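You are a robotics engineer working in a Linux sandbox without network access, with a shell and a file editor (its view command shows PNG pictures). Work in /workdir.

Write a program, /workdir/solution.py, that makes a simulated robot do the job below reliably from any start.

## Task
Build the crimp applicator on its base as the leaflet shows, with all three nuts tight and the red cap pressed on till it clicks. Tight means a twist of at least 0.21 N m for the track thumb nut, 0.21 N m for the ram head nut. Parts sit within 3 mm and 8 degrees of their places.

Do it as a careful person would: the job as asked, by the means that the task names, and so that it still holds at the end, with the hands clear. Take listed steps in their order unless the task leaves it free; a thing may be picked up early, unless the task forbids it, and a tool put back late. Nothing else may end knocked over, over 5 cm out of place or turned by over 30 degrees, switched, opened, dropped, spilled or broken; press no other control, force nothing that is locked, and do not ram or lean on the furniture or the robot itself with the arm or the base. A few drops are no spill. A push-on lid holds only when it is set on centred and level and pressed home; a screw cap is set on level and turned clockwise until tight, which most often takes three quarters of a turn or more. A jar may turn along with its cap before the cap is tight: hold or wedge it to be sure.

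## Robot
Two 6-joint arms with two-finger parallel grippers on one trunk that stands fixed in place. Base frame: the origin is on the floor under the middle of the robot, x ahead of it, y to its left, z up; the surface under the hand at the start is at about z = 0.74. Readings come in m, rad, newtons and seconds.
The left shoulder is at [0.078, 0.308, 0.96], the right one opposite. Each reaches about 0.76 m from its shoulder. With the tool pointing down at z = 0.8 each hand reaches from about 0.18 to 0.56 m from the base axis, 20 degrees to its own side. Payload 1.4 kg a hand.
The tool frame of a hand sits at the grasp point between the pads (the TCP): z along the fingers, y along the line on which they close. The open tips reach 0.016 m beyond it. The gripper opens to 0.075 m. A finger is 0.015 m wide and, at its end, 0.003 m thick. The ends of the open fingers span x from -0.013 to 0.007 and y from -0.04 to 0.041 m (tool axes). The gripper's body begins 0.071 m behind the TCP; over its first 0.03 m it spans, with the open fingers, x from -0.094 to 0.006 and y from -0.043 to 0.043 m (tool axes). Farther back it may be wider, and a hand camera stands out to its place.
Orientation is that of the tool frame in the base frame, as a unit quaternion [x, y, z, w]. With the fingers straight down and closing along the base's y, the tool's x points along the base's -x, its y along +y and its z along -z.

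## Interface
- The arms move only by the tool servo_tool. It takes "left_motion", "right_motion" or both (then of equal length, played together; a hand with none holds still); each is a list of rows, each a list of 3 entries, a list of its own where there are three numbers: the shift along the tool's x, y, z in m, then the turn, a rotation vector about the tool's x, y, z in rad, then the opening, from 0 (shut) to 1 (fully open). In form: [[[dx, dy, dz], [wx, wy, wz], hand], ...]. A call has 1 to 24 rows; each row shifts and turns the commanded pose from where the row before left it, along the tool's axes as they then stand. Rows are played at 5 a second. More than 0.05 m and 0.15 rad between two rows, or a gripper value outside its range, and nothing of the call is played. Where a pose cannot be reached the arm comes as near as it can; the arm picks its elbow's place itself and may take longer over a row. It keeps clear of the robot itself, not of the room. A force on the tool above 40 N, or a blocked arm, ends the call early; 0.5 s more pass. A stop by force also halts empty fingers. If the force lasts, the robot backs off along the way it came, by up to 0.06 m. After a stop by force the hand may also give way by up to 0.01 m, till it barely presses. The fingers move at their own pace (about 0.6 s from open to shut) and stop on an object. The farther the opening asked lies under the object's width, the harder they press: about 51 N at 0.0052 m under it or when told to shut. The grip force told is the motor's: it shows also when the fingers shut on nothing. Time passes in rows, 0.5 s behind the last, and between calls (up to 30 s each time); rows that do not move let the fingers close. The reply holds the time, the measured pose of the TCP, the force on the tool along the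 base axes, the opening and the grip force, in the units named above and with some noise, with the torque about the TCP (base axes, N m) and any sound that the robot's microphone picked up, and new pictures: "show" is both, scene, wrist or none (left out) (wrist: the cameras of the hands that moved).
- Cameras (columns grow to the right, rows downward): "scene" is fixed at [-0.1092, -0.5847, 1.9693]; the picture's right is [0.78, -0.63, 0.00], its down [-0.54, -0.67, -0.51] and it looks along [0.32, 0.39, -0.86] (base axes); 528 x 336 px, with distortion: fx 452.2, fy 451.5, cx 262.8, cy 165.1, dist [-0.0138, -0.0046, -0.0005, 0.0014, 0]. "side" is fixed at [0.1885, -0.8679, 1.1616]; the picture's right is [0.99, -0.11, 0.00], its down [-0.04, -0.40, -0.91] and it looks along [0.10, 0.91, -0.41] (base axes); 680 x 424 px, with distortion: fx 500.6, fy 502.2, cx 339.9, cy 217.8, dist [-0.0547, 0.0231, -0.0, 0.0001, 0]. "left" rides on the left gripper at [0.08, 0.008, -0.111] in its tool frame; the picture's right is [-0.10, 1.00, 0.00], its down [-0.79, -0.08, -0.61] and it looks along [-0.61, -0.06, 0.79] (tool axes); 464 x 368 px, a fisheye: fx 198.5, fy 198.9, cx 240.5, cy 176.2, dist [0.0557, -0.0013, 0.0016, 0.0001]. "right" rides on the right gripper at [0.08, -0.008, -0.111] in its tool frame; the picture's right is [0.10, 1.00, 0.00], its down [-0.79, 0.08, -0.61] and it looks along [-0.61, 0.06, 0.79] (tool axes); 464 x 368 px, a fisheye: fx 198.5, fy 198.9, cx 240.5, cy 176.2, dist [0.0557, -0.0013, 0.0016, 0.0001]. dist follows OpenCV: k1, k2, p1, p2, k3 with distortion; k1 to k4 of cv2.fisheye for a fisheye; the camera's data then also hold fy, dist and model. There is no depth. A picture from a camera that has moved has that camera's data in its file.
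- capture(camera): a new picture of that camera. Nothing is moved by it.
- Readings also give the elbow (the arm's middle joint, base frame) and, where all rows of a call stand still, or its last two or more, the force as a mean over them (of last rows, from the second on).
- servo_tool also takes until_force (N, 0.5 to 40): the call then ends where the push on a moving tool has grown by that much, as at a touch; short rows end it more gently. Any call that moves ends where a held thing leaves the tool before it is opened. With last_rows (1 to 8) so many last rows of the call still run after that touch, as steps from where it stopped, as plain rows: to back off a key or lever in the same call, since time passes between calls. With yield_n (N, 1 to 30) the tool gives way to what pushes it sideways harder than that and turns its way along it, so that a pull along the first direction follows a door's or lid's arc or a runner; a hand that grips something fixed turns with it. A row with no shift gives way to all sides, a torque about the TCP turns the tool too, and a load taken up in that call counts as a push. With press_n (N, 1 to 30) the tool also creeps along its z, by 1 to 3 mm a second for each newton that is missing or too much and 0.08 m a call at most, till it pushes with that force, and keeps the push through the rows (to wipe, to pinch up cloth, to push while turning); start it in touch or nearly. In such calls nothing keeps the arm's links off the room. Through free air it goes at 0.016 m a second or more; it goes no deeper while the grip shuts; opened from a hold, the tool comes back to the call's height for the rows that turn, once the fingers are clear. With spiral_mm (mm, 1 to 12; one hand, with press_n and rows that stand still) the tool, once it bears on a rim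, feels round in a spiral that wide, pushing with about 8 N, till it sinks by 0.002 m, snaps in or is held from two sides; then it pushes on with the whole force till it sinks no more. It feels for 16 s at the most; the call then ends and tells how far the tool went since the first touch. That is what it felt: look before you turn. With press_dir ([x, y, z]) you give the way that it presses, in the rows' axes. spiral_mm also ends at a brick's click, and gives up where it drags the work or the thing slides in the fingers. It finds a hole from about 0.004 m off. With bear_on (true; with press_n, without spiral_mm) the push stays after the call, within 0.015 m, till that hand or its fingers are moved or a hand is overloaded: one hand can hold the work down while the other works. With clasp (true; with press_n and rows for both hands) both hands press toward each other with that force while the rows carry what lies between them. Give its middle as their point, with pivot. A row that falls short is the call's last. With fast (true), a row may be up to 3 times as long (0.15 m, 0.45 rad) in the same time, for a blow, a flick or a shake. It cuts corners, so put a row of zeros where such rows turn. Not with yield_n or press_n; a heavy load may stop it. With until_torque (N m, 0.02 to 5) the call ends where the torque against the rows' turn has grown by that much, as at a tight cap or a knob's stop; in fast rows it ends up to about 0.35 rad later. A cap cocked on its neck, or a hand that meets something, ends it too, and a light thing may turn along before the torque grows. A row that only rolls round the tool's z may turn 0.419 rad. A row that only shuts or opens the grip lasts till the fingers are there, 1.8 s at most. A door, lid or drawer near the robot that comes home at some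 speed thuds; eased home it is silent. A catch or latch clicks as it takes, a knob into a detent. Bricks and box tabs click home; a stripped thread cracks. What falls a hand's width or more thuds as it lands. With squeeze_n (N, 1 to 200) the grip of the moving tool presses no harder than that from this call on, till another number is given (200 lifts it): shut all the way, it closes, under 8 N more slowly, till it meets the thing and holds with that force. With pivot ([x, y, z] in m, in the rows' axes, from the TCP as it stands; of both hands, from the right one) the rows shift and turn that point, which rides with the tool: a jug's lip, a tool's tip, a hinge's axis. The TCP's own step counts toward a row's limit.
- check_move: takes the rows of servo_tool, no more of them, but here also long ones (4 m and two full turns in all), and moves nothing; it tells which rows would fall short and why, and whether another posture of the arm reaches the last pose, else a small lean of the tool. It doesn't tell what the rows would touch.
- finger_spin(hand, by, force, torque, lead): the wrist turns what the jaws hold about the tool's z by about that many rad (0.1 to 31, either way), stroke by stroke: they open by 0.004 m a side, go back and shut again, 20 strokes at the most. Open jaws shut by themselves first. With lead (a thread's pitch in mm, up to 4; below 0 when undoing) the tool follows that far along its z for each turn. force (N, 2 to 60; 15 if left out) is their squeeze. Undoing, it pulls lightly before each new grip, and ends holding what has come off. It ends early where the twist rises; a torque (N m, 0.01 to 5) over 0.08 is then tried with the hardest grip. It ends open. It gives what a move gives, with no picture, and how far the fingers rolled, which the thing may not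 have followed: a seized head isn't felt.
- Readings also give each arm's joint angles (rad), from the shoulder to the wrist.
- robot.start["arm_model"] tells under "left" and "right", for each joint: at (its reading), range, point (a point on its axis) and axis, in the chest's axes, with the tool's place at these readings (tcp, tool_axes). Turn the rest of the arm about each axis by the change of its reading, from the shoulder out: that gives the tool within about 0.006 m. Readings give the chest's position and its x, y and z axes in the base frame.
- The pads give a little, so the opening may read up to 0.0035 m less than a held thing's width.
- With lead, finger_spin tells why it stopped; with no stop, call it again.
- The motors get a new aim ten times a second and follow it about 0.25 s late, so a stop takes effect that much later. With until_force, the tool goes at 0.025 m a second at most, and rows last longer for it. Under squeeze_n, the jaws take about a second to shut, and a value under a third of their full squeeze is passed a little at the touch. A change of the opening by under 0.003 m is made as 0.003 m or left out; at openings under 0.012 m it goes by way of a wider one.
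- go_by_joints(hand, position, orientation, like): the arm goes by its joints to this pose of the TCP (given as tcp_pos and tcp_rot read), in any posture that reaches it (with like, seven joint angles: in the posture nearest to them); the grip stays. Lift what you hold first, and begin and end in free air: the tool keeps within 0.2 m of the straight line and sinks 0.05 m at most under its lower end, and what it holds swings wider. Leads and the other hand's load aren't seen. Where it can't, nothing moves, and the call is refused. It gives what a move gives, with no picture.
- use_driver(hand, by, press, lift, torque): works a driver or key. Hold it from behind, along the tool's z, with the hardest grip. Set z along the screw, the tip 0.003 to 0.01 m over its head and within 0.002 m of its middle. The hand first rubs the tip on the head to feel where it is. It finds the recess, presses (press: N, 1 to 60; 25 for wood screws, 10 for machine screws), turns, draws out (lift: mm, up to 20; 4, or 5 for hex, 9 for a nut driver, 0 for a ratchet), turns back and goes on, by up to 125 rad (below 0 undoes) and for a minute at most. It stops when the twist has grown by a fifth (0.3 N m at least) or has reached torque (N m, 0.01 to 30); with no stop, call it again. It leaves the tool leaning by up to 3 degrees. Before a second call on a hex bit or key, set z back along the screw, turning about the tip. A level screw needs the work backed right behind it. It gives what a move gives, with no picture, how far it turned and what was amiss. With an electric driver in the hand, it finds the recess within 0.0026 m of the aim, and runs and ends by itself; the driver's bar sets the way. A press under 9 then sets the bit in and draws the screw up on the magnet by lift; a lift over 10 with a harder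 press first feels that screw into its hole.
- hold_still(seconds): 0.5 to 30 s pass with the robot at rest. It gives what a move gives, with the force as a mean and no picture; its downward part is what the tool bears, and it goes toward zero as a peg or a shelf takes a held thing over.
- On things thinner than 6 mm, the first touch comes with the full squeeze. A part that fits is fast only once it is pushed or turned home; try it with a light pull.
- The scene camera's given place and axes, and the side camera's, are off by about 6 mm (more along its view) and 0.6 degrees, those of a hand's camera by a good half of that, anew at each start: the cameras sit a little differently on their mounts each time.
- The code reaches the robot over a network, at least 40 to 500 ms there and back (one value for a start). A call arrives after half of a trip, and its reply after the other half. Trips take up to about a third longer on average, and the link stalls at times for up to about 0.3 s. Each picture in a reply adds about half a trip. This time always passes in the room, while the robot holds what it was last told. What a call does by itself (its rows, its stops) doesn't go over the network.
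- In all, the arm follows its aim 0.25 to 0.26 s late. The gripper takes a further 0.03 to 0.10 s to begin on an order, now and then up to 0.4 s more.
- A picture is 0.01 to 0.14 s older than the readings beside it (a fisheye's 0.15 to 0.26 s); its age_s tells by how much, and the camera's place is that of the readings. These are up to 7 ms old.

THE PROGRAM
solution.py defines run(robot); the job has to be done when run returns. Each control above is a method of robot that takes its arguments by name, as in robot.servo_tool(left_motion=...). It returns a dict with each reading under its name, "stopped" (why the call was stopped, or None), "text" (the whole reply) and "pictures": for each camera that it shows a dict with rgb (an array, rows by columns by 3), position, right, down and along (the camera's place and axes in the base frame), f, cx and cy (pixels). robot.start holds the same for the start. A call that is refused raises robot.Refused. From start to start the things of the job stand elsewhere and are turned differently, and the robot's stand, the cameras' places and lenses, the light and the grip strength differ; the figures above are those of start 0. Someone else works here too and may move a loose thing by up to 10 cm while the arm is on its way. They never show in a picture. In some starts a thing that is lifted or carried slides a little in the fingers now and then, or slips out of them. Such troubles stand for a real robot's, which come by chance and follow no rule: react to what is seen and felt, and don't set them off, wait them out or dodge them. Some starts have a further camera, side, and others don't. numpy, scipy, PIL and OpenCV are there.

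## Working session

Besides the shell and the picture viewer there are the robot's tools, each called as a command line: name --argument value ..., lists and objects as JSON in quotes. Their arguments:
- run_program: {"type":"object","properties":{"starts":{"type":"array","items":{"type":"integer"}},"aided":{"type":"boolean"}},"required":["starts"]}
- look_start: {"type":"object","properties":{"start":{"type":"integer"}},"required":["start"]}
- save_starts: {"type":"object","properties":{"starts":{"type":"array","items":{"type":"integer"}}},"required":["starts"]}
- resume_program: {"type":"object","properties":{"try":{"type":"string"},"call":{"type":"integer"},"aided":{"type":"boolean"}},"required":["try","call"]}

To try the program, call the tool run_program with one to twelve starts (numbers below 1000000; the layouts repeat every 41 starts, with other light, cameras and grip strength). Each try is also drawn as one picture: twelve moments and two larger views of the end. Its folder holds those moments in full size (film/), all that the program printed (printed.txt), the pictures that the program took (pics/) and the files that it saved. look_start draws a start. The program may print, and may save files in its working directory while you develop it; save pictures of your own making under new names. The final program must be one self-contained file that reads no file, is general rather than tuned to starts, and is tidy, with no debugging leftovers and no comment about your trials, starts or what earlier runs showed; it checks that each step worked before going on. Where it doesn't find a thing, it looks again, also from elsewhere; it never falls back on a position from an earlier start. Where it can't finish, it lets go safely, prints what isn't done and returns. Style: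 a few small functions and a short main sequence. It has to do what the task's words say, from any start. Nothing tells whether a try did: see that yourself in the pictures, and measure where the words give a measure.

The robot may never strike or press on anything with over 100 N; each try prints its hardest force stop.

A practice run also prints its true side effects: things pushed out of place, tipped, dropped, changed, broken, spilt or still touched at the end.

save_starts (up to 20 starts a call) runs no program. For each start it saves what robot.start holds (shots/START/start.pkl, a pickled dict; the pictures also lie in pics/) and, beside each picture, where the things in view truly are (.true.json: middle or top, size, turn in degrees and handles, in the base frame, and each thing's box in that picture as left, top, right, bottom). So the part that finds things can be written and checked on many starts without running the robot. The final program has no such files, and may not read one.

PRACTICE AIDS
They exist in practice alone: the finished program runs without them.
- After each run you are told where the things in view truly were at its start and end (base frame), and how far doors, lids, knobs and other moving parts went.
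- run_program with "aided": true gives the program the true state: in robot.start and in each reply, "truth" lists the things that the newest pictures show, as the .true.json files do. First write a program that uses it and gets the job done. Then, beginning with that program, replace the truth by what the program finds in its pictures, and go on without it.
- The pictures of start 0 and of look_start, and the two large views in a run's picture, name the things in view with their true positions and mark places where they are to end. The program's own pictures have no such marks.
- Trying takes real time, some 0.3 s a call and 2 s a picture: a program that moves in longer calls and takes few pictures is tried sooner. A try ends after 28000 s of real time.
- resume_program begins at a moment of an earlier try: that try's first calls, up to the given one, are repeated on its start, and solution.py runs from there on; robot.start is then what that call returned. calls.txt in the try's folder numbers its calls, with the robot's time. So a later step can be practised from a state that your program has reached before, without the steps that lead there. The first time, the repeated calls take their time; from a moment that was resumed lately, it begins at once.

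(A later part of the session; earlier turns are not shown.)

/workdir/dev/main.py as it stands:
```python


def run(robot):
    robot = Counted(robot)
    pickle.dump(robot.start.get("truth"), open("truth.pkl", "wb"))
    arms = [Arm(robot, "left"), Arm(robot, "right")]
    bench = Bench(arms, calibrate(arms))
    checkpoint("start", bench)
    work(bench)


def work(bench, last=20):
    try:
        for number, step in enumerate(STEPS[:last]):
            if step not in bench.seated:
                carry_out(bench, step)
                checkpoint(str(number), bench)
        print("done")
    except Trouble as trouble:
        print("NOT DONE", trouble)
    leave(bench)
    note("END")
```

```bash
cd /workdir; wc -l src/*.py dev/devtools.py dev/main.py; cat src/e_arm.py
```

```text
   263 src/a_geometry.py
   222 src/b_models.py
   100 src/c_hand.py
   201 src/d_vision.py
   260 src/e_arm.py
   179 src/f_calibrate.py
    90 src/g_bench.py
   241 src/h_finding.py
   234 src/i_planning.py
   204 src/j_looking.py
    59 src/k_dragging.py
   131 src/l_handling.py
   237 src/m_mounting.py
    98 src/n_screwing.py
    83 src/p_job.py
   146 dev/devtools.py
    22 dev/main.py
  2770 total


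# ---------------------------------------------------------------- one arm

FRICTION = np.array([0.17, 0.8, 0.33, 0.22, 0.25, 0.2]) * DEG
STIFFNESS = np.array([80.0, 80, 80, 20, 12, 10])
BACKLASH = 0.16 * DEG
SHOULDER = np.array([0, 1, 0, 0, 0, 0])
PARKED = np.array([0, 0.1, 1.62, 1.42, 0, 0])
# An arm's joint zeros, sag, backlash, stand and camera mount: their usual values, and the doubts about them.
USUAL_TUNING = np.r_[0, -0.6, 0.4, 0, 0, 0, 0, 0.06, 0, 0.45, 0.45, np.zeros(11), -0.5, np.zeros(7)] * DEG
TUNING_DOUBT = np.r_[np.array([0.5, 0.9, 0.9, 2.5, 1.5, 2.5, 0.01, 0.04, 0.07, 0.25, 0.3, 0.01]) * DEG,
                     np.array([0.2, 0.04, 0.04, 0.04, 0.04, 0.1]) * DEG, spread(20, 0.4), spread(3.5, 0.4)]


class Arm:
    def __init__(self, robot, side):
        self.robot, self.side, self.sign = robot, side, {"right": 1, "left": -1}[side]
        self.tuning, self.slack, self.droop = USUAL_TUNING, np.zeros(6), np.zeros(6)
        self.joints, self.grip, self.load, self.stop, self.heard = None, 1.0, None, "", ""
        self.read(robot.start)
        self.aim = forward(self.sign, self.joints)
        self.told_mount = inverse(self.aim) @ camera_pose(robot.start["pictures"][side])
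        self.sight = View(robot.start["pictures"][side], self.told_mount)

    def read(self, reply):
        """Takes in a reply; the joint angles are sharpened with the finer reading of the hand's pose."""
        self.reply = reply
        angles = np.array(reply[self.side + "_joint angles"])[[0, 1, 3, 4, 5, 6]] - [0, 0, 0, 0, np.pi / 2, 0]
        joints = angles * [self.sign, 1, 1, 1, self.sign, self.sign]
        told = pose(reply[self.side + "_tcp_pos"], Rotation.from_quat(reply[self.side + "_tcp_rot"]).as_matrix())
        noise = np.r_[spread(0.1, 0.07), np.full(6, 0.04 * DEG)]
        rates = np.vstack([jacobian(self.sign, joints), np.eye(6)]) / noise[:, None]
        errors = np.r_[gap(told, forward(self.sign, joints)), np.zeros(6)] / noise
        self.pass_through(joints + np.linalg.lstsq(rates, errors, rcond=None)[0])
        self.width, self.force = reply[self.side + "_width"], np.array(reply[self.side + "_wrist_force"])

    def call(self, tool, **arguments):
        try:
            reply = getattr(self.robot, tool)(**arguments)
        except self.robot.Refused as refusal:
            raise Trouble(f"the {self.side} arm refused a move: {refusal}") from None
        self.heard += " ".join(line for line in reply["text"].split("\n") if line.startswith("heard"))
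        if "heard" in reply["text"]:
            note("  ", [line for line in reply["text"].split("\n") if "heard" in line])
        return reply

    def pass_through(self, joints):
        if self.joints is not None:
            self.slack = np.clip(self.slack + (joints - self.joints) / BACKLASH, -1, 1)
        self.joints = joints

    def errors(self, joints, slack, tuning):
        return tuning[:6] + tuning[6:12] * weight_levers(self.sign, joints) - tuning[12:18] * slack

    def stand(self, tuning):
        foot = pose(shoulder(self.sign))
        return nudged(foot, tuning[18:24]) @ inverse(foot)

    def hand_at(self, joints, slack=0.0, tuning=None):
        """Where the hand truly is when the motors read these angles."""
        tuning = self.tuning if tuning is None else tuning
        return self.stand(tuning) @ forward(self.sign, joints + self.errors(joints, slack, tuning))

    def joints_for(self, hands):
        true = backward(self.sign, inverse(self.stand(self.tuning)) @ hands)
        joints = true
        for _ in range(3):
            joints = true - self.errors(joints, 0.0, self.tuning)
        return joints

    def reach(self, hand):
        joints = self.joints_for(hand)
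        if joint_room(joints) < -0.08:
            raise Trouble(f"the {self.side} arm can't reach there")
        return joints

    def room(self, hands):
        """How far the joints are from their ends for these poses, by the motors' readings and in truth."""
        return np.minimum(joint_room(self.joints_for(hands)), joint_room(backward(self.sign, hands)) + 0.02)

    @property
    def hand(self):
        return self.hand_at(self.joints, self.slack)

    @property
    def mount(self):
        return nudged(self.told_mount, self.tuning[24:])

    def would_see(self, hands, points):
        """For each pose of the open hand and each point: whether the camera would have it in its picture."""
        local, sight = carry(inverse(hands), points).reshape(-1, 3), self.sight.moved(self.mount)
        shown = sight.within(sight.project(local), 12)
        shown[shown] = ~hidden(sight.eye, local[shown], hand_shape(75).planes, -3 * MM)
        return shown.reshape(len(hands), -1)

    def body(self):
        """The hand and what it holds, as things in the room."""
        things = [(hand_with_camera(round(self.width / MM)), self.hand)]
        return things + [(self.load.shape, self.hand @ self.load.in_hand)] if self.load else things

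    def zones(self):
        return [(LINK_ZONE, at) for at in links(self.sign, self.joints)] + [(HAND_ZONE, self.hand)]

    def look(self):
        """A picture from the hand's camera, taken again if the arm had not come to rest."""
        for _ in range(4):
            before = self.joints
            reply = self.call("servo_tool", **{self.side + "_motion": [[[0, 0, 0], [0, 0, 0], self.grip]]}, show="wrist")
            self.read(reply)
            if np.abs(self.joints - before).max() < 0.5 * DEG:
                break
            note("  not at rest", (self.joints - before) / DEG)
        picture = reply["pictures"][self.side]
        record(self, reply)
        riders = [(hand_shape(round(self.width / MM)), self.hand)]
        if self.load:
            riders.append((self.load.shape, self.hand @ self.load.in_hand))
        return View(picture, self.hand @ self.mount, riders)

    def send(self, aims, grip=None, rest=2, **options):
        """Plays the motor aims as rows, with one grip for all or one for each. Returns whether all were played."""
        targets = list(forward(self.sign, np.reshape(aims, (-1, 6))))
        grips = np.clip(np.broadcast_to(self.grip if grip is None else grip, max(len(targets), 1)), 0, 1).tolist()
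        limits = np.array([0.048, 0.145]) * (3 if options.get("fast") else 1)
        last, rows, self.grip = self.aim, [], grips[-1]
        for target, opening in zip(targets, grips):
            start, way = last, gap(target, last)
            count = int((norm(way.reshape(2, 3)) / limits).max()) + 1
            for i in range(count):
                following = nudged(start, way * (i + 1) / count)
                last, step = following, gap(inverse(last) @ following, np.eye(4)).round(7)
                rows.append([step[:3].tolist(), step[3:].tolist(), opening])
        rows += [[[0, 0, 0], [0, 0, 0], self.grip]] * rest
        for first in range(0, len(rows), 24):
            reply = self.call("servo_tool", **{self.side + "_motion": rows[first:first + 24]}, **options)
            if reply["stopped"] or "short" in reply["text"]:
                note("stopped:", reply["stopped"], [line for line in reply["text"].split("\n") if "short" in line])
                self.read(reply)
                self.aim, self.grip, self.stop = forward(self.sign, self.joints), grips[0], reply["stopped"] or ""
                self.anchor(forward(self.sign, self.aim_for(self.joints)))
                return False
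        self.aim, self.reply = last, reply
        return True

    def anchor(self, aim):
        """Aims the motors at a pose near by, so that the commanded pose is known exactly."""
        like = np.insert(self.joints * [self.sign, 1, 1, 1, self.sign, self.sign] + [0, 0, 0, 0, np.pi / 2, 0], 2, 0)
        with contextlib.suppress(Trouble):
            self.read(self.call("go_by_joints", hand=self.side, position=aim[:3, 3].tolist(), like=like.tolist(),
                                orientation=Rotation.from_matrix(aim[:3, :3]).as_quat().tolist()))
            self.aim = aim

    def follow(self, path, grip=None, rest=2, free=True, push=0.0):
        """Moves through the joint angles of the path, with the aims leading by the joints' friction."""
        aims, last, way = [], self.joints, np.zeros(6)
        for joints in path:
            moving = np.abs(joints - last) > 0.03 * DEG
            way, last = np.where(moving, np.sign(joints - last), way), np.where(moving, joints, last)
            aims.append(self.aim_for(joints) + way * FRICTION)
        if not self.send(np.array(aims) + push, grip, rest):
            raise Surprise(f"the {self.side} arm was stopped")
        for joints in path[:-1]:
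            self.pass_through(joints)
        self.read(self.reply)
        if free:
            self.droop = np.clip(self.droop + 0.4 * (path[-1] - self.joints), -1.5 * DEG, 1.5 * DEG)

    def strain(self, joints, force):
        """How far the aims must lead the joints for the hand to bear on something with this force."""
        return jacobian(self.sign, joints)[:3].T @ force / STIFFNESS

    def aim_for(self, joints):
        """The aims that hold the joints at these angles against the weight of the arm and its load."""
        return joints + self.droop + (self.strain(joints, self.load.kind.weight * UP) if self.load else 0)

    def bear(self, joints, force, shake=0):
        """Pushes toward the posture with the force, shaking the joints loose so many times."""
        lead = self.strain(joints, force)
        aim = self.aim_for(joints) + lead + FRICTION * SHOULDER * np.sign(lead)
        signs = np.array([(1, 0, 1, -1, 1, 1), (1, 0, -1, 1, -1, -1), (-1, 0, -1, 1, -1, 1), (-1, 0, 1, -1, 1, -1)] * shake)
        if not self.send([aim, *(aim + signs.reshape(-1, 6) * (2 * FRICTION + 0.3 * DEG)), aim], rest=1):
            raise Trouble(f"the {self.side} arm was stopped")
        self.read(self.reply)

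    def straight(self, start, goal, pace):
        """The joint angles along a straight line of the hand."""
        step = gap(goal, start)
        count = int(max(norm(step[:3]) / pace, norm(step[3:]) / 0.12)) + 1
        path = self.joints_for(nudged(start, np.arange(1, count + 1)[:, None] / count * step))
        if joint_room(path).min() < -0.04:
            raise Trouble(f"the {self.side} arm can't go straight there")
        return path

    def glide(self, goal, pace=10 * MM, **options):
        self.follow(self.straight(self.hand_at(self.joints), goal, pace), **options)

    def open_to(self, width, rest=3, **options):
        self.send([], width / OPENING, rest, **options)
        self.read(self.reply)

    def bulk(self, joints, things, width=None, limit=15 * MM):
        """How far the hand and its load stay from the things in these postures."""
        hands = self.hand_at(joints)
        room = clearance(hand_with_camera(round((width or self.width) / MM)), hands, things, limit)
        if self.load:
            room = np.minimum(room, clearance(self.load.shape, hands @ self.load.in_hand, things, limit))
        return room

    def between(self, start, goal, pace):
        hands = forward(self.sign, np.linspace(start, goal, 9))
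        steps = gap(hands[1:], hands[:-1])
        count = max(8 * norm(steps[:, :3]).max() / pace, 8 * norm(steps[:, 3:]).max() / 0.13, np.abs(goal - start).max() / 0.11)
        return np.linspace(start, goal, int(count) + 2)[1:]

    def exits(self, joints):
        """Postures over this one: straight up if that is in reach, else by raising the shoulder."""
        heights = np.array([0.03, 0.06, 0.1, 0.14, 0.2])
        over = self.joints_for(raised(self.hand_at(joints), heights))
        lifted = np.clip(joints + heights[:, None] / 0.45 * [0, -1, 0, 1, 0, 0], JOINT_LOW, JOINT_HIGH)
        return np.where(joint_room(over)[:, None] > 0.02, over, lifted)

    def route(self, goal, things, width):
        """The shortest chain of postures that leads clear of the things."""
        hubs = [PARKED + [swing * self.sign, 0, 0, 0, 0, 0] for swing in (-0.5, 0, 0.45)]
        stops = np.array([self.joints, goal, *self.exits(self.joints), *self.exits(goal), *hubs])
        places = self.hand_at(stops)[:, :3, 3]
        lengths = norm(places[:, None] - places) + 0.05 * norm(stops[:, None] - stops) + 0.01
        end_rooms, clear = self.bulk(stops[:2], things, width) - 1.5 * MM, set()
        while True:
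            before, chain = dijkstra(lengths, indices=1, return_predecessors=True)[1], [0]
            if before[0] < 0:
                raise Trouble(f"the {self.side} arm finds no clear way")
            while chain[-1] != 1:
                chain.append(before[chain[-1]])
            for a, b in sorted(set(zip(chain, chain[1:])) - clear):
                leg = self.between(stops[a], stops[b], 12 * MM)
                from_ends = norm(self.hand_at(leg)[:, None, :3, 3] - places[:2])
                needed = np.minimum(14 * MM, (end_rooms + 0.15 * np.maximum(from_ends - 0.03, 0)).min(1))
                if (self.bulk(leg, things, width) < needed).any():
                    lengths[a, b] = lengths[b, a] = np.inf
                    break
                clear.add((a, b))
            else:
                return stops[chain]

    def travel(self, goal, things, width=None):
        """Goes to the posture by a way that stays clear of the things, and opens to the width as it arrives."""
        if joint_room(goal) < -0.02:
            raise Trouble(f"the {self.side} arm can't reach there")
        if width and width < self.width - 3 * MM:
            self.open_to(width, rest=1)
        stops, path = self.route(goal, things, self.width), []
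        for a, b in zip(stops, stops[1:]):
            path += [*self.between(a, b, 0.03), b]
        grips = np.full(len(path), self.grip)
        if width and width > self.width + 3 * MM:
            cramped = np.flatnonzero(self.bulk(np.array(path[:-2] or path), things, width) < 10 * MM)
            grips[min(cramped.max(initial=-1) + 2, len(path) - 1):] = width / OPENING
        self.follow(path, grips, rest=0)
```

```bash
cd /workdir; cat src/p_job.py; cat dev/main.py; cat dev/devtools.py; cat build.py
```

```text
# ---------------------------------------------------------------- the job

ATTEMPTS = 14


def fetch(bench, step, attempt):
    """Takes the step's part, setting it down and taking it anew as needed. Returns the arm and the part's spin."""
    for handled in range(6):
        parts = sorted((part for part in bench.loose if part.kind is step.kind and part.merit), key=lambda part: -part.merit)
        if not parts:
            raise Surprise(f"the {step.kind.name} is not to be seen")
        part = parts[attempt // 2 % len(parts)]
        examine(bench, part, attempt + handled)
        if make_way(bench, part):
            continue
        move = plan(bench, part, step, whim=min(attempt // 2, 3))
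        take(bench, part, move, attempt)
        if move.stopover is None:
            return move.arm, move.spin
        set_down(bench, move.arm, move.stopover)
    raise Trouble(f"the {step.kind.name} does not come to lie as it should")


def notice_drops(bench):
    for arm in bench.arms:
        if arm.load and arm.width < 2 * MM:
            arm.load.at, arm.load.merit, bench.stale = on_table(arm.hand), 0, True
            bench.loose.append(arm.load)
            arm.load = None


def put_in(bench, step, attempt):
    """Brings the step's part into its place from wherever it is. Returns the arm, and whether it felt the seat."""
    arm = next((arm for arm in bench.arms if arm.load), None)
    if arm:
        if bench.stale:
            bench.find_base(arm)
            fit_held(arm, arm.look(), [], swing=5)
        for spins in step.leanings[:, None] @ step.kind.alike:
            best = handiest(bench, arm, raised(bench.base @ step.seat, 2 * MM) @ spins, LEAVING_SLACK, step.descent)
            if best is not None and (attempt % 2 == 0 or step.kind.is_tall or bench.stale):
                return arm, Mounting(bench, arm, step, spins[best]).run()
        set_aside(bench, arm)
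    if bench.stale:
        bench.find_base(bench.arms[0])
        survey(bench)
    arm, spin = fetch(bench, step, attempt)
    return arm, Mounting(bench, arm, step, spin).run()


def carry_out(bench, step):
    """Does one line of the leaflet, and tries again after whatever goes wrong."""
    for attempt in range(ATTEMPTS):
        note("STEP", STEPS.index(step), step.kind.name, "attempt", attempt)
        try:
            if step not in bench.seated:
                arm, felt_home = put_in(bench, step, attempt)
            else:
                arm, felt_home = bench.arms[step.place[1] < 0], False
                bench.find_base(arm)
                if step.kind in NUTS:
                    check_seat(bench, arm, step, True, PITCH * max(THREAD_TURNS - bench.turns, 0))
            if step.kind in NUTS:
                arm, felt_home = Screwing(bench, step, attempt).run(), True
            return check_seat(bench, arm, step, felt_home)
        except (Trouble, ValueError) as trouble:
            note("TROUBLE", trouble, "" if isinstance(trouble, Trouble) else __import__("traceback").format_exc())
            print(f"{step.kind.name}: {trouble}")
            bench.stale |= isinstance(trouble, Surprise) or attempt % 3 == 2
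            notice_drops(bench)
    raise Trouble(f"gave up on the {step.kind.name}")


def leave(bench):
    """Puts down what a hand still holds and takes both hands clear."""
    for arm in bench.arms:
        with contextlib.suppress(Trouble):
            if arm.load:
                set_aside(bench, arm)
        with contextlib.suppress(Trouble):
            park(arm, bench.obstacles(arm))


def run(robot):
    robot = Counted(robot)
    pickle.dump(robot.start.get("truth"), open("truth.pkl", "wb"))
    arms = [Arm(robot, "left"), Arm(robot, "right")]
    bench = Bench(arms, calibrate(arms))
    checkpoint("start", bench)
    work(bench)


def work(bench, last=20):
    try:
        for number, step in enumerate(STEPS[:last]):
            if step not in bench.seated:
                carry_out(bench, step)
                checkpoint(str(number), bench)
        print("done")
    except Trouble as trouble:
        print("NOT DONE", trouble)
    leave(bench)
    note("END")


import pickle, time, os, sys
np.set_printoptions(precision=2, suppress=True, linewidth=220)
T0 = time.time()
NOTE_FILE, LIMIT = [None], [4200]


def note(*words, **kw):
    if NOTE_FILE[0] is None:
        NOTE_FILE[0] = open("log.txt", "w") if "runs" in os.getcwd() else sys.stdout
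    print("%4d" % (time.time() - T0), *words, file=NOTE_FILE[0], flush=True, **kw)


def save(name, rgb):
    cv2.imwrite(name, np.ascontiguousarray(np.clip(rgb, 0, 255).astype(np.uint8)[..., ::-1]))


def tiles(ims, c):
    ims = list(ims)
    while len(ims) % c:
        ims.append(ims[0] * 0)
    return np.vstack([np.hstack(ims[i:i + c]) for i in range(0, len(ims), c)])


def closeup(view, centre, half, things=(), n=400, gamma=0.75, others=()):
    d = unit(np.asarray(centre) - view.eye)
    u = unit(np.cross(d, UP if abs(d[2]) < 0.98 else (1, 0, 0))); v = np.cross(d, u)
    g = np.linspace(-half, half, n)
    m = view.project(centre + g[None, :, None] * u + g[:, None, None] * v).astype(np.float32)
    im = cv2.remap(view.image, m, None, cv2.INTER_CUBIC)
    im = (255 * (np.clip(im, 0, 255) / 255) ** gamma).astype(np.uint8)
    for k, (shape, at) in enumerate(things):
        P = carry(at, view.visible(shape, at, [t for j, t in enumerate(things) if j != k] + list(others))[0]) - view.eye
        P = P[P @ d > 0.01]
        P = P / (P @ d)[:, None] * norm(centre - view.eye)
        for q in (np.c_[P @ u, P @ v] + half) / (2 * half) * (n - 1):
            if np.abs(q).max() < 2000:
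                cv2.circle(im, (int(q[0] * 16), int(q[1] * 16)), 13, ((0, 255, 0), (255, 0, 255), (0, 255, 255))[k % 3], -1, cv2.LINE_AA, 4)
    return im


class Counted:
    def __init__(self, robot, first=0):
        self.robot, self.calls, self.start, self.Refused, self.pics = robot, first, robot.start, robot.Refused, None

    def __getattr__(self, name):
        if name.startswith("__"):
        def call(**kw):
            self.calls += 1
            if time.time() - T0 > LIMIT[0] or os.path.exists("/workdir/STOP"):
                raise SystemExit("time limit")
            return getattr(self.robot, name)(**kw)
        return call


def checkpoint(name, bench):
    robot = bench.arms[0].robot
    state = dict(calls=robot.calls, pics=getattr(robot, "pics", None) or {s: robot.start["pictures"][s] for s in ("left", "right")}, arms=[{k: v for k, v in a.__dict__.items() if k not in ("robot", "reply", "load", "sight")} for a in bench.arms],
                 base=bench.base, first_base=bench.first_base, boards=bench.boards, loose=[(p.kind.name, p.at, p.merit) for p in bench.loose],
                 seated=[STEPS.index(s) for s in bench.seated], stale=bench.stale)
    if state["pics"]["left"]["rgb"].size > 10:
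        state["pics"] = {s: dict(p, rgb=np.zeros_like(p["rgb"])[:1, :1], shape=p["rgb"].shape) for s, p in state["pics"].items()}
    pickle.dump(state, open(f"cp_{name}.pkl", "wb"))
    note("CHECKPOINT", name, robot.calls)


def restore(robot, path):
    state = pickle.load(open(path, "rb")) if isinstance(path, str) else path
    robot = Counted(robot, state["calls"])
    robot.pics = state.get("pics") or {s: pickle.load(open("/workdir/shots/37/start.pkl", "rb"))["pictures"][s] for s in ("left", "right")}
    arms = []
    for d in state["arms"]:
        a = Arm.__new__(Arm); a.heard = ""; a.__dict__.update(d, robot=robot, load=None, reply=robot.start); arms.append(a)
        pic = robot.pics[a.side]
        a.sight = View(dict(pic, rgb=np.zeros(pic.get("shape", pic["rgb"].shape), np.uint8)), a.told_mount)
    bench = Bench(arms, state["first_base"])
    kinds = {s.kind.name: s.kind for s in STEPS}
    bench.base, bench.boards, bench.stale = state["base"], state["boards"], state.get("stale", False)
    bench.loose = [Part(kinds[n], at, *(rest or [1.0])) for n, at, *rest in state["loose"]]
    bench.seated = [STEPS[i] for i in state["seated"]]
    return bench


def note_parts(bench, parts=None):
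    note("parts", " | ".join("%s %.2f %s t%.0f" % (p.kind.name, p.merit, str((carry(inverse(bench.first_base), p.centre)[:2] / MM).round().astype(int).tolist()).replace(" ", ""),
                                                    np.arccos(np.clip(p.at[2, 2], -1, 1)) / DEG) for p in parts or bench.loose))


def truth_note(bench, arm, kind, at):
    same = [t for t in getattr(arm, "truth", None) or [] if kind.name.split()[-1] in t["name"] and kind.name.split()[0] in t["name"]]
    if not same:
        return ""
    t = min(same, key=lambda t: norm(np.array(t["centre"]) - kind.centre(at)))
    return "TRUTH d %s tilt %s/%.0f" % (((kind.centre(at) - t["centre"]) / MM).round(1), t.get("tilt"), np.arccos(np.clip(at[2, 2], -1, 1)) / DEG)


def mmdeg(step):
    return np.r_[step[:3] / MM, step[3:] / DEG]


IMS = []


def show(view, shape, at, more=(), half=None):
    half = half or max(0.03, 0.6 * norm(np.ptp(shape.bounds, axis=0)))
    IMS.append(closeup(view, carry(at, shape.bounds.mean(0)), half, [(shape, at), *more], 240))
    if "runs" in os.getcwd():
        save("sheet%d.png" % ((len(IMS) - 1) // 24), tiles(IMS[(len(IMS) - 1) // 24 * 24:], 6))


def record(arm, reply):
    arm.truth = reply.get("truth")
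    if "runs" in os.getcwd() and hasattr(arm.robot, "calls"):
        picture = dict(reply["pictures"][arm.side])
        picture["rgb"] = cv2.imencode(".png", picture["rgb"])[1]
        with open("views.pkl", "ab") as f:
            pickle.dump(dict(call=arm.robot.calls, side=arm.side, picture=picture, at=arm.hand @ arm.mount, hand=arm.hand, width=arm.width, truth=reply.get("truth"),
                             load=arm.load and (arm.load.kind.name, arm.load.in_hand)), f)


def recorded(run):
    out = []
    with open(f"/workdir/runs/{run}/views.pkl", "rb") as f:
        while True:
            try:
                d = pickle.load(f)
            except EOFError:
                return out
            d["picture"]["rgb"] = cv2.imdecode(d["picture"]["rgb"], 1)
            out.append(d)


def as_view(d):
    return View(d["picture"], d["at"], [(hand_shape(round(d["width"] / MM)), d["hand"])])


def held_truth(arm, base):
    truth, kind = getattr(arm, "truth", None) or [], arm.load.kind
    tb = [t for t in truth if "base" in t["name"]]
    same = [t for t in truth if kind.name.split()[-1] in t["name"] and kind.name.split()[0] in t["name"]]
    if tb and same:
        tb = shift(*tb[0]["centre"][:2], TABLE_Z) @ turn("z", (tb[0]["yaw"] + 90) * DEG)
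        mine = kind.centre(inverse(base) @ arm.hand @ arm.load.in_hand)
        note("  TRUE error", min((mine - carry(inverse(tb), np.array(t["centre"])) for t in same), key=norm) / MM)
import sys,glob
parts=sorted(glob.glob('/workdir/src/[a-y]_*.py'))
text=''.join(open(p).read() for p in parts)
main=sys.argv[1] if len(sys.argv)>1 else None
dev=open('/workdir/dev/devtools.py').read()
open('/workdir/dev/core.py','w').write(text+dev)
if main: open('/workdir/solution.py','w').write(text+dev+open(main).read())
```

```bash
cd /workdir; cat src/g_bench.py src/i_planning.py
```

```text
# ---------------------------------------------------------------- what is known of the bench

@dataclass(eq=False)
class Part:
    kind: Kind
    at: np.ndarray              # where it lies loose, or lay last
    merit: float = 0.0          # how well the pictures showed it there; 0 while its place is not known
    level: bool = True          # whether it lies in one of its ways, and does not lean on something
    rivals: tuple = ()          # merits and poses of the other ways in which a survey could read it there
    sure: bool = False          # whether the last close look left no doubt about it
    in_hand: np.ndarray = None  # where it is in the hand that holds it
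    as_taken: np.ndarray = None  # where it was taken to be when the fingers shut

    @property
    def shape(self):
        return self.kind.shape

    @property
    def centre(self):
        return self.kind.centre(self.at)


class Bench:
    def __init__(self, arms, base):
        self.arms, self.base, self.first_base = arms, base, base
        self.boards = [base @ LEFT_PLACE, base @ RIGHT_PLACE]
        self.loose = [Part(step.kind, self.boards[step.kind not in LEFT_KINDS]) for step in STEPS]
        self.seated, self.misses, self.dice = [], [], np.random.default_rng(0)
        self.stale = True  # whether things have to be looked for afresh
        self.turns = 0.0   # how far the nut that was set on last has been turned

    def floor(self):
        return [(TABLE, shift(z=TABLE_Z)), (LEFT_BOARD, self.boards[0]), (RIGHT_BOARD, self.boards[1])]

    def applicator(self, without=None):
        return [(BASE, self.base)] + [(step.kind.shape, self.base @ step.seat) for step in self.seated if step is not without]

    def lying(self, without=()):
        """The loose parts whose places are known."""
        return [(part.shape, part.at) for part in self.loose if part.merit and part not in without]

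    def things(self, without=None):
        """Everything that stands on the table and the boards."""
        fixed = [(TRUNK, np.eye(4)), (LEAFLET, self.first_base), (NEIGHBOURS, self.first_base), (HOLDERS, self.boards[1])]
        return fixed + self.applicator(without) + self.lying([without])

    def other(self, arm):
        return self.arms[arm is self.arms[0]]

    def obstacles(self, arm):
        return self.floor() + self.things() + self.other(arm).zones()

    def at_home(self, kind, at):
        return kind in HOMES and norm(kind.centre(at) - kind.centre(self.boards[1] @ HOMES[kind])) < 6 * MM

    def lift(self, part):
        """How far the part has to be raised to be clear of what it lies in or on."""
        pins = [(step.entry + 4) * MM + TABLE_Z - part.at[2, 3] for step in STEPS
                if step.kind is part.kind and norm((self.base @ step.seat - part.at)[:2, 3]) < 6 * MM]
        return max([part.kind.lift * MM if self.at_home(part.kind, part.at) else 30 * MM] + pins)

    def times_missed(self, kind, at):
        """How often a close look has not borne out a part of this kind there."""
        return sum(other is kind and norm(centre - kind.centre(at)) < 12 * MM for other, centre in self.misses)

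    def call_on(self, arm):
        """Gets the other arm out of this one's way."""
        park(self.other(arm), self.obstacles(self.other(arm)))

    def see_base(self, view):
        """The base's pose as this view has it."""
        found = fit(BASE, self.base, [view], spread(2, 0.5), self.applicator()[1:], MEDIUM, view_error=spread(0.02, 0.01))
        if found.support < 0.35:
            note("  base first", round(found.support, 2), found.count, mmdeg(gap(found.at, self.base)))
            again = best_fit(BASE, self.base, [view], np.diag(spread(3, 0.5)), self.applicator()[1:], 8, spread(0.02, 0.01))
            found = max(found, again, key=lambda found: found.support)
        note("  base", round(found.support, 2), found.count, mmdeg(gap(found.at, self.base)))
        if found.support < 0.24:
            show(view, BASE, found.at)
            raise Surprise("the base is not where it was")
        return found.at

    def find_base(self, arm):
        self.call_on(arm)
        found = on_table(search_base(arm, self.obstacles(arm), self.seated, [self.base])[1].at)
        if np.abs(gap(found, self.base) / spread(3, 1)).max() > 1:
            note("base moved", mmdeg(gap(found, self.base)))
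            self.base = found


# ---------------------------------------------------------------- choosing grasps, and where to set a part down between them

TILTS = np.arange(48) * 7.5 * DEG
# Where on the pads a part is pinched: x and the way up from the tip, in mm, and the cost.
PAD_SPOTS = ((0.5, 1.5, 1.6), (0.5, 3.5, 0.5), (0, 6, 0), (3.7, 2, 2.6))
BACK_OFF = np.array([0, 8, 18, 32]) * MM
TAKING_SLACK, LEAVING_SLACK = 10 * MM, 5 * MM
REGRASP_COST, LEAN_COST, SLOP_COST, BLIND_COST = 4.0, 0.7, 1.5, 6.0


@lru_cache(None)
def grasps(kind):
    """The hand's poses on a part, their widths and costs; grasps that differ only in tilt follow each other."""
    hands, widths, costs = [], [], []
    for point, axis, width, own in kind.pinches:
        sides = [0] if len(kind.alike) > 1 and kind is not LEVER else [0, np.pi]
        for side, (x, depth, cost) in itertools.product(sides, PAD_SPOTS):
            frame = pose(np.array(point) * MM) @ turn("z", side + {"x": np.pi / 2, "y": 0}[axis]) @ FINGERS_DOWN
            poses = frame @ turn("y", TILTS) @ shift(-x * MM, 0, depth * MM - FINGER_TIP)
            cuts = clearance(hand_with_camera(round(width) + 8), poses, [(kind.shape, np.eye(4))]) < 2.4 * MM
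            hands.append(poses)
            widths.append(np.full(len(poses), width * MM))
            costs.append(np.where(cuts, np.inf, cost + own))
    return np.vstack(hands), np.concatenate(widths), np.concatenate(costs)


def posture_costs(arm, hands, lift):
    """How awkward it is for the arm to hold its hand like this, and higher by the lift; inf where it can't."""
    room = np.minimum(arm.room(hands), joint_room(arm.joints_for(raised(hands, lift))) + 0.02)
    lean = np.arccos(np.clip(-hands[:, 2, 2], -1, 1))
    return np.where(room > 0.04, 0.1 / np.maximum(room, 0.04) + (lean / (35 * DEG)) ** 2, np.inf)


def blindness(hands, things):
    """How much the things hide from the camera what is between the fingers, there and a little way back."""
    targets = np.array([(8, y, 2) for y in (-9, 0, 9)] * 2) * MM
    eyes = CAMERA - np.repeat([0, BACK_OFF[-1]], 3)[:, None] * UP
    eyes, targets = (carry(hands, points).reshape(-1, 3) for points in (eyes, targets))
    return hidden(eyes, targets, placed_planes(things)).reshape(-1, 6).mean(1)


def squeeze_costs(hands, width, floor, things, lift):
    """How cramped it is for the hand to come and go there; inf where it does not fit."""
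    shape = hand_with_camera(round(width / MM))
    costs = np.where(clearance(shape, hands, floor[1:], 4 * MM) > 0.7 * MM, 0.0, np.inf)
    beside = np.full(len(hands), 9 * MM)
    for moved in [hands @ shift(z=-way) for way in BACK_OFF] + [raised(hands, lift * share) for share in (0.3, 1)]:
        some = np.flatnonzero(np.isfinite(costs) & (beside > -1.5 * MM))
        beside[some] = np.minimum(beside[some], clearance(shape, moved[some], things, 9 * MM))
    costs = np.where(beside > -1.5 * MM, costs + ((9 * MM - beside) / (4 * MM)) ** 2.5, np.inf)
    costs[np.isfinite(costs)] += BLIND_COST * blindness(hands[np.isfinite(costs)], things)
    return costs


def above(level, kind, at, slack):
    """For each grasp and each of the part's like poses: whether the hand points down and stays over the level."""
    holds, widths, own = grasps(kind)
    hands = at @ kind.alike @ holds[:, None]
    fine = np.isfinite(own)[:, None] & (hands[..., 2, 2] < -0.2)
    for width in np.unique(widths):
        some = fine & (widths == width)[:, None]
        heights = hands[some][:, 2, :3] @ hand_with_camera(round((width + slack) / MM)).vertices.T
        fine[some] = heights.min(1) + hands[some][:, 2, 3] > level + 0.7 * MM
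    return fine


class Station:
    """A pose of a part, and what it costs each arm to hold it there by each grasp in each of its like poses."""

    def __init__(self, bench, kind, at, things, slack, lift, fine=None):
        self.bench, self.kind, self.at, self.things, self.slack, self.lift = bench, kind, at, things, slack, lift
        self.rows = np.argwhere(above(TABLE_Z, kind, at, slack) if fine is None else fine)
        self.hands = at @ kind.alike[self.rows[:, 1]] @ grasps(kind)[0][self.rows[:, 0]]
        self.postures = np.array([posture_costs(arm, self.hands, lift) for arm in bench.arms])
        self.squeezes, self.checked = np.zeros(len(self.rows)), np.zeros(len(grasps(kind)[0]), bool)
        self.update()

    def update(self):
        self.costs = np.full((2, len(self.checked), len(self.kind.alike)), np.inf, np.float32)
        self.costs[:, self.rows[:, 0], self.rows[:, 1]] = self.postures + self.squeezes
        self.least = self.costs.min(2)

    def check(self, grasp):
        """Adds what the things round about cost to this grasp and its neighbours in tilt. Tells if that was news."""
        if self.checked[grasp]:
            return False
        family = np.arange(len(self.checked)) // 12 == grasp // 12
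        some = family[self.rows[:, 0]] & np.isfinite(self.postures).any(0)
        width = grasps(self.kind)[1][grasp] + self.slack
        self.squeezes[some] = squeeze_costs(self.hands[some], width, self.bench.floor(), self.things, self.lift)
        self.checked |= family
        self.update()
        return True

    def best(self):
        """The least cost of holding the part here, with the arm and the grasp that have it."""
        while True:
            costs = self.least + grasps(self.kind)[2]
            arm, grasp = np.unravel_index(costs.argmin(), costs.shape)
            if np.isinf(costs.min()) or not self.check(grasp):
                return costs.min(), arm, grasp

    def hand(self, arm, grasp):
        return self.at @ self.kind.alike[self.costs[arm, grasp].argmin()] @ grasps(self.kind)[0][grasp]


def free_spots(bench, part):
    """Level places with room round them: the best in the middle, on the left and on the right."""
    front = bench.first_base[0, 3] - 0.21
    spots = np.array([(x, y, TABLE_Z) for x in np.arange(front + 0.05, 0.5, 0.015) for y in np.arange(-0.42, 0.43, 0.015)])
    size = norm(np.ptp(part.shape.bounds, axis=0)) / 2
    level = np.ones(len(spots), bool)
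    for board, at in bench.floor()[1:]:
        outside = (np.abs(carry(inverse(at), spots)[:, :2]) - board.bounds[1, :2]).max(1)
        spots[outside < 0, 2] += BOARD_TOP * MM
        level &= np.abs(outside) > size + 12 * MM
    probes = np.vstack([carry(at, shape.probes) for shape, at in bench.things(part)[1:]])
    room = cKDTree(probes[probes[:, 2] < TABLE_Z + 0.08, :2]).query(spots[:, :2])[0] - size
    spots, room = spots[level & (room > 12 * MM)], room[level & (room > 12 * MM)]
    wishes = [(0.33, 0.0), (0.38, 0.23), (0.38, -0.23), (0.46, 0.33), (0.46, -0.33)]
    best = {(0.4 * norm(spots[:, :2] - wish) - np.minimum(room, 0.06)).argmin() for wish in wishes if len(spots)}
    return spots[sorted(best)]


def stopovers(bench, part):
    """The poses in which the part may be set down."""
    kind, things, stations = part.kind, bench.things(part), []
    for rest in kind.rests:
        level = abs(rest[2, 2]) > 0.9
        if kind.is_round and not level and part.at[2, 2] > 0.7:
            continue
        yaws = ROUND[:1] if kind.is_round and level else ROUND[:12] if level and kind.alike is HALVES else ROUND
        fine = above(0, kind, kind.resting(np.zeros(3), rest), TAKING_SLACK)
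        for spot, yaw in itertools.product(free_spots(bench, part), yaws):
            stations.append(Station(bench, kind, kind.resting(spot, yaw @ rest), things, TAKING_SLACK, 30 * MM, fine))
    return stations


@dataclass
class Move:
    """An arm takes a part by the hold and brings it to its seat with a spin, or else to a stopover."""
    arm: Arm
    hold: np.ndarray
    width: float
    spin: np.ndarray = None
    stopover: np.ndarray = None


def cheapest_chain(stations, own, direct):
    """The cheapest legs from the first station to the second, and their cost.

    A leg is (from, to, arm, grasp on taking, grasp on leaving). The two grasps differ where the part is let go
    of while it leans a little, to settle by itself.
    """
    least, slop = np.array([station.least for station in stations]), stations[0].kind.slop
    numbers, slops = np.arange(len(own)), np.arange(-slop, slop + 1)
    neighbours = numbers - numbers % len(TILTS) + (numbers + slops[:, None]) % len(TILTS)
    leavings = least[..., neighbours] + SLOP_COST * np.abs(slops)[:, None] + REGRASP_COST
    leavings[1] = np.where(slops[:, None] == 0, least[1][:, None], np.inf)
    to_go, legs, best_leavings = np.full(len(stations), np.inf), {}, leavings.min(2)
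    to_go[1] = 0
    for first in [False] * 3 * (len(stations) > 2) + [True]:
        arrivals = best_leavings + to_go[:, None, None]
        arrivals[:1 + (first and not direct)] = np.inf
        totals = least + arrivals.min(0) + own
        for start in np.flatnonzero((totals.min((1, 2)) < to_go - 1e-6) & ((np.arange(len(stations)) == 0) == first)):
            arm, grasp = divmod(totals[start].argmin(), len(own))
            end = arrivals[:, arm, grasp].argmin()
            legs[start] = start, end, arm, grasp, neighbours[leavings[end, arm, :, grasp].argmin(), grasp]
            to_go[start] = totals[start, arm, grasp]
    chain = [legs[0]] if 0 in legs else []
    while chain and chain[-1][1] != 1:
        chain.append(legs[chain[-1][1]])
    return chain, to_go[0]


def first_station(bench, part, things):
    """The station where the part lies. One that leans too much for the fingers is taken as if it leaned less."""
    middle, twist, options = pose(part.centre), gap(levelled(bench, part.kind, part.at), part.at)[3:], []
    for share in (0,) if part.level else (0, 0.3, 0.6, 0.9):
        at = nudged(middle, share * np.r_[0, 0, 1.5 * MM, twist]) @ inverse(middle) @ part.at
        station = Station(bench, part.kind, at, things, TAKING_SLACK, bench.lift(part))
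        options.append((station.best()[0] + 12 * share, share, station))
    return min(options, key=lambda option: option[0])[1:]


def checked_chain(bench, part, stations, own, direct):
    """The cheapest chain whose grasps have room; stopovers are added to the stations when they may pay."""
    while True:
        chain, cost = cheapest_chain(stations, own, direct)
        if any([stations[start].check(taking) | stations[end].check(leaving) for start, end, _, taking, leaving in chain]):
            continue
        if len(stations) > 2 or cost < REGRASP_COST + 3 or not (more := stopovers(bench, part)):
            return chain, cost
        stations += more


def plan(bench, part, step, whim=0):
    """The first move of the best way to get the part to its place; the more whim, the likelier another way."""
    kind, things = part.kind, bench.things(part)
    _, widths, own = grasps(kind)
    own = own + whim * np.repeat(bench.dice.uniform(size=len(own) // 4), 4)
    part.at = kind.squared(part.at @ kind.alike[(part.at @ kind.alike)[:, 2, 2].round(3).argmax()])
    share, first = first_station(bench, part, things)
    stations, seat, best = [first, None], raised(bench.base @ step.seat, 2 * MM), (np.inf, None)
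    for angle, lean in zip(step.leans, step.leanings):
        if best[0] > angle * LEAN_COST + 3:
            stations[1] = Station(bench, kind, seat @ lean, things, LEAVING_SLACK, step.descent)
            chain, cost = checked_chain(bench, part, stations, own, not share)
            if cost + angle * LEAN_COST < best[0]:
                note("plan", kind.name, "share %.1f lean %d" % (share, angle), "%.1f" % cost, [(bench.arms[a].side, g // 192, g // 48 % 4, (g % 48 * 7.5 + 180) % 360 - 180, h - g, stations[e].at[:3, 3].round(2).tolist(), stations[e].at[2, :3].round(1).tolist()) for _, e, a, g, h in np.array(chain).tolist()])
                _, end, arm, taking, leaving = chain[0]
                hold = inverse(part.at) @ first.hand(arm, taking)
                move, there = Move(bench.arms[arm], hold, widths[taking]), stations[end].hand(arm, leaving) @ inverse(hold)
                if end == 1:
                    move.spin = inverse(seat) @ there
                else:
                    move.stopover = raised(there, kind.lowest(stations[end].at) - kind.lowest(there))
                best = cost + angle * LEAN_COST, move
    if best[1] is None:
        raise Trouble(f"no grasp takes the {kind.name} to its place")
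    return best[1]


def handiest(bench, arm, poses, slack, lift):
    """The number of the pose to which the arm can best bring the part as it holds it, or None."""
    hands = poses @ inverse(arm.load.in_hand)
    costs = posture_costs(arm, hands, lift)
    costs[carry(hands, hand_with_camera(round((arm.width + slack) / MM)).vertices)[..., 2].min(1) < TABLE_Z - MM] = np.inf
    some = np.argsort(costs)[:min(np.isfinite(costs).sum(), 60)]
    costs = costs[some] + squeeze_costs(hands[some], arm.width + slack, bench.floor()[:1], bench.things(), lift)
    return some[costs.argmin()] if np.isfinite(costs).any() else None
```

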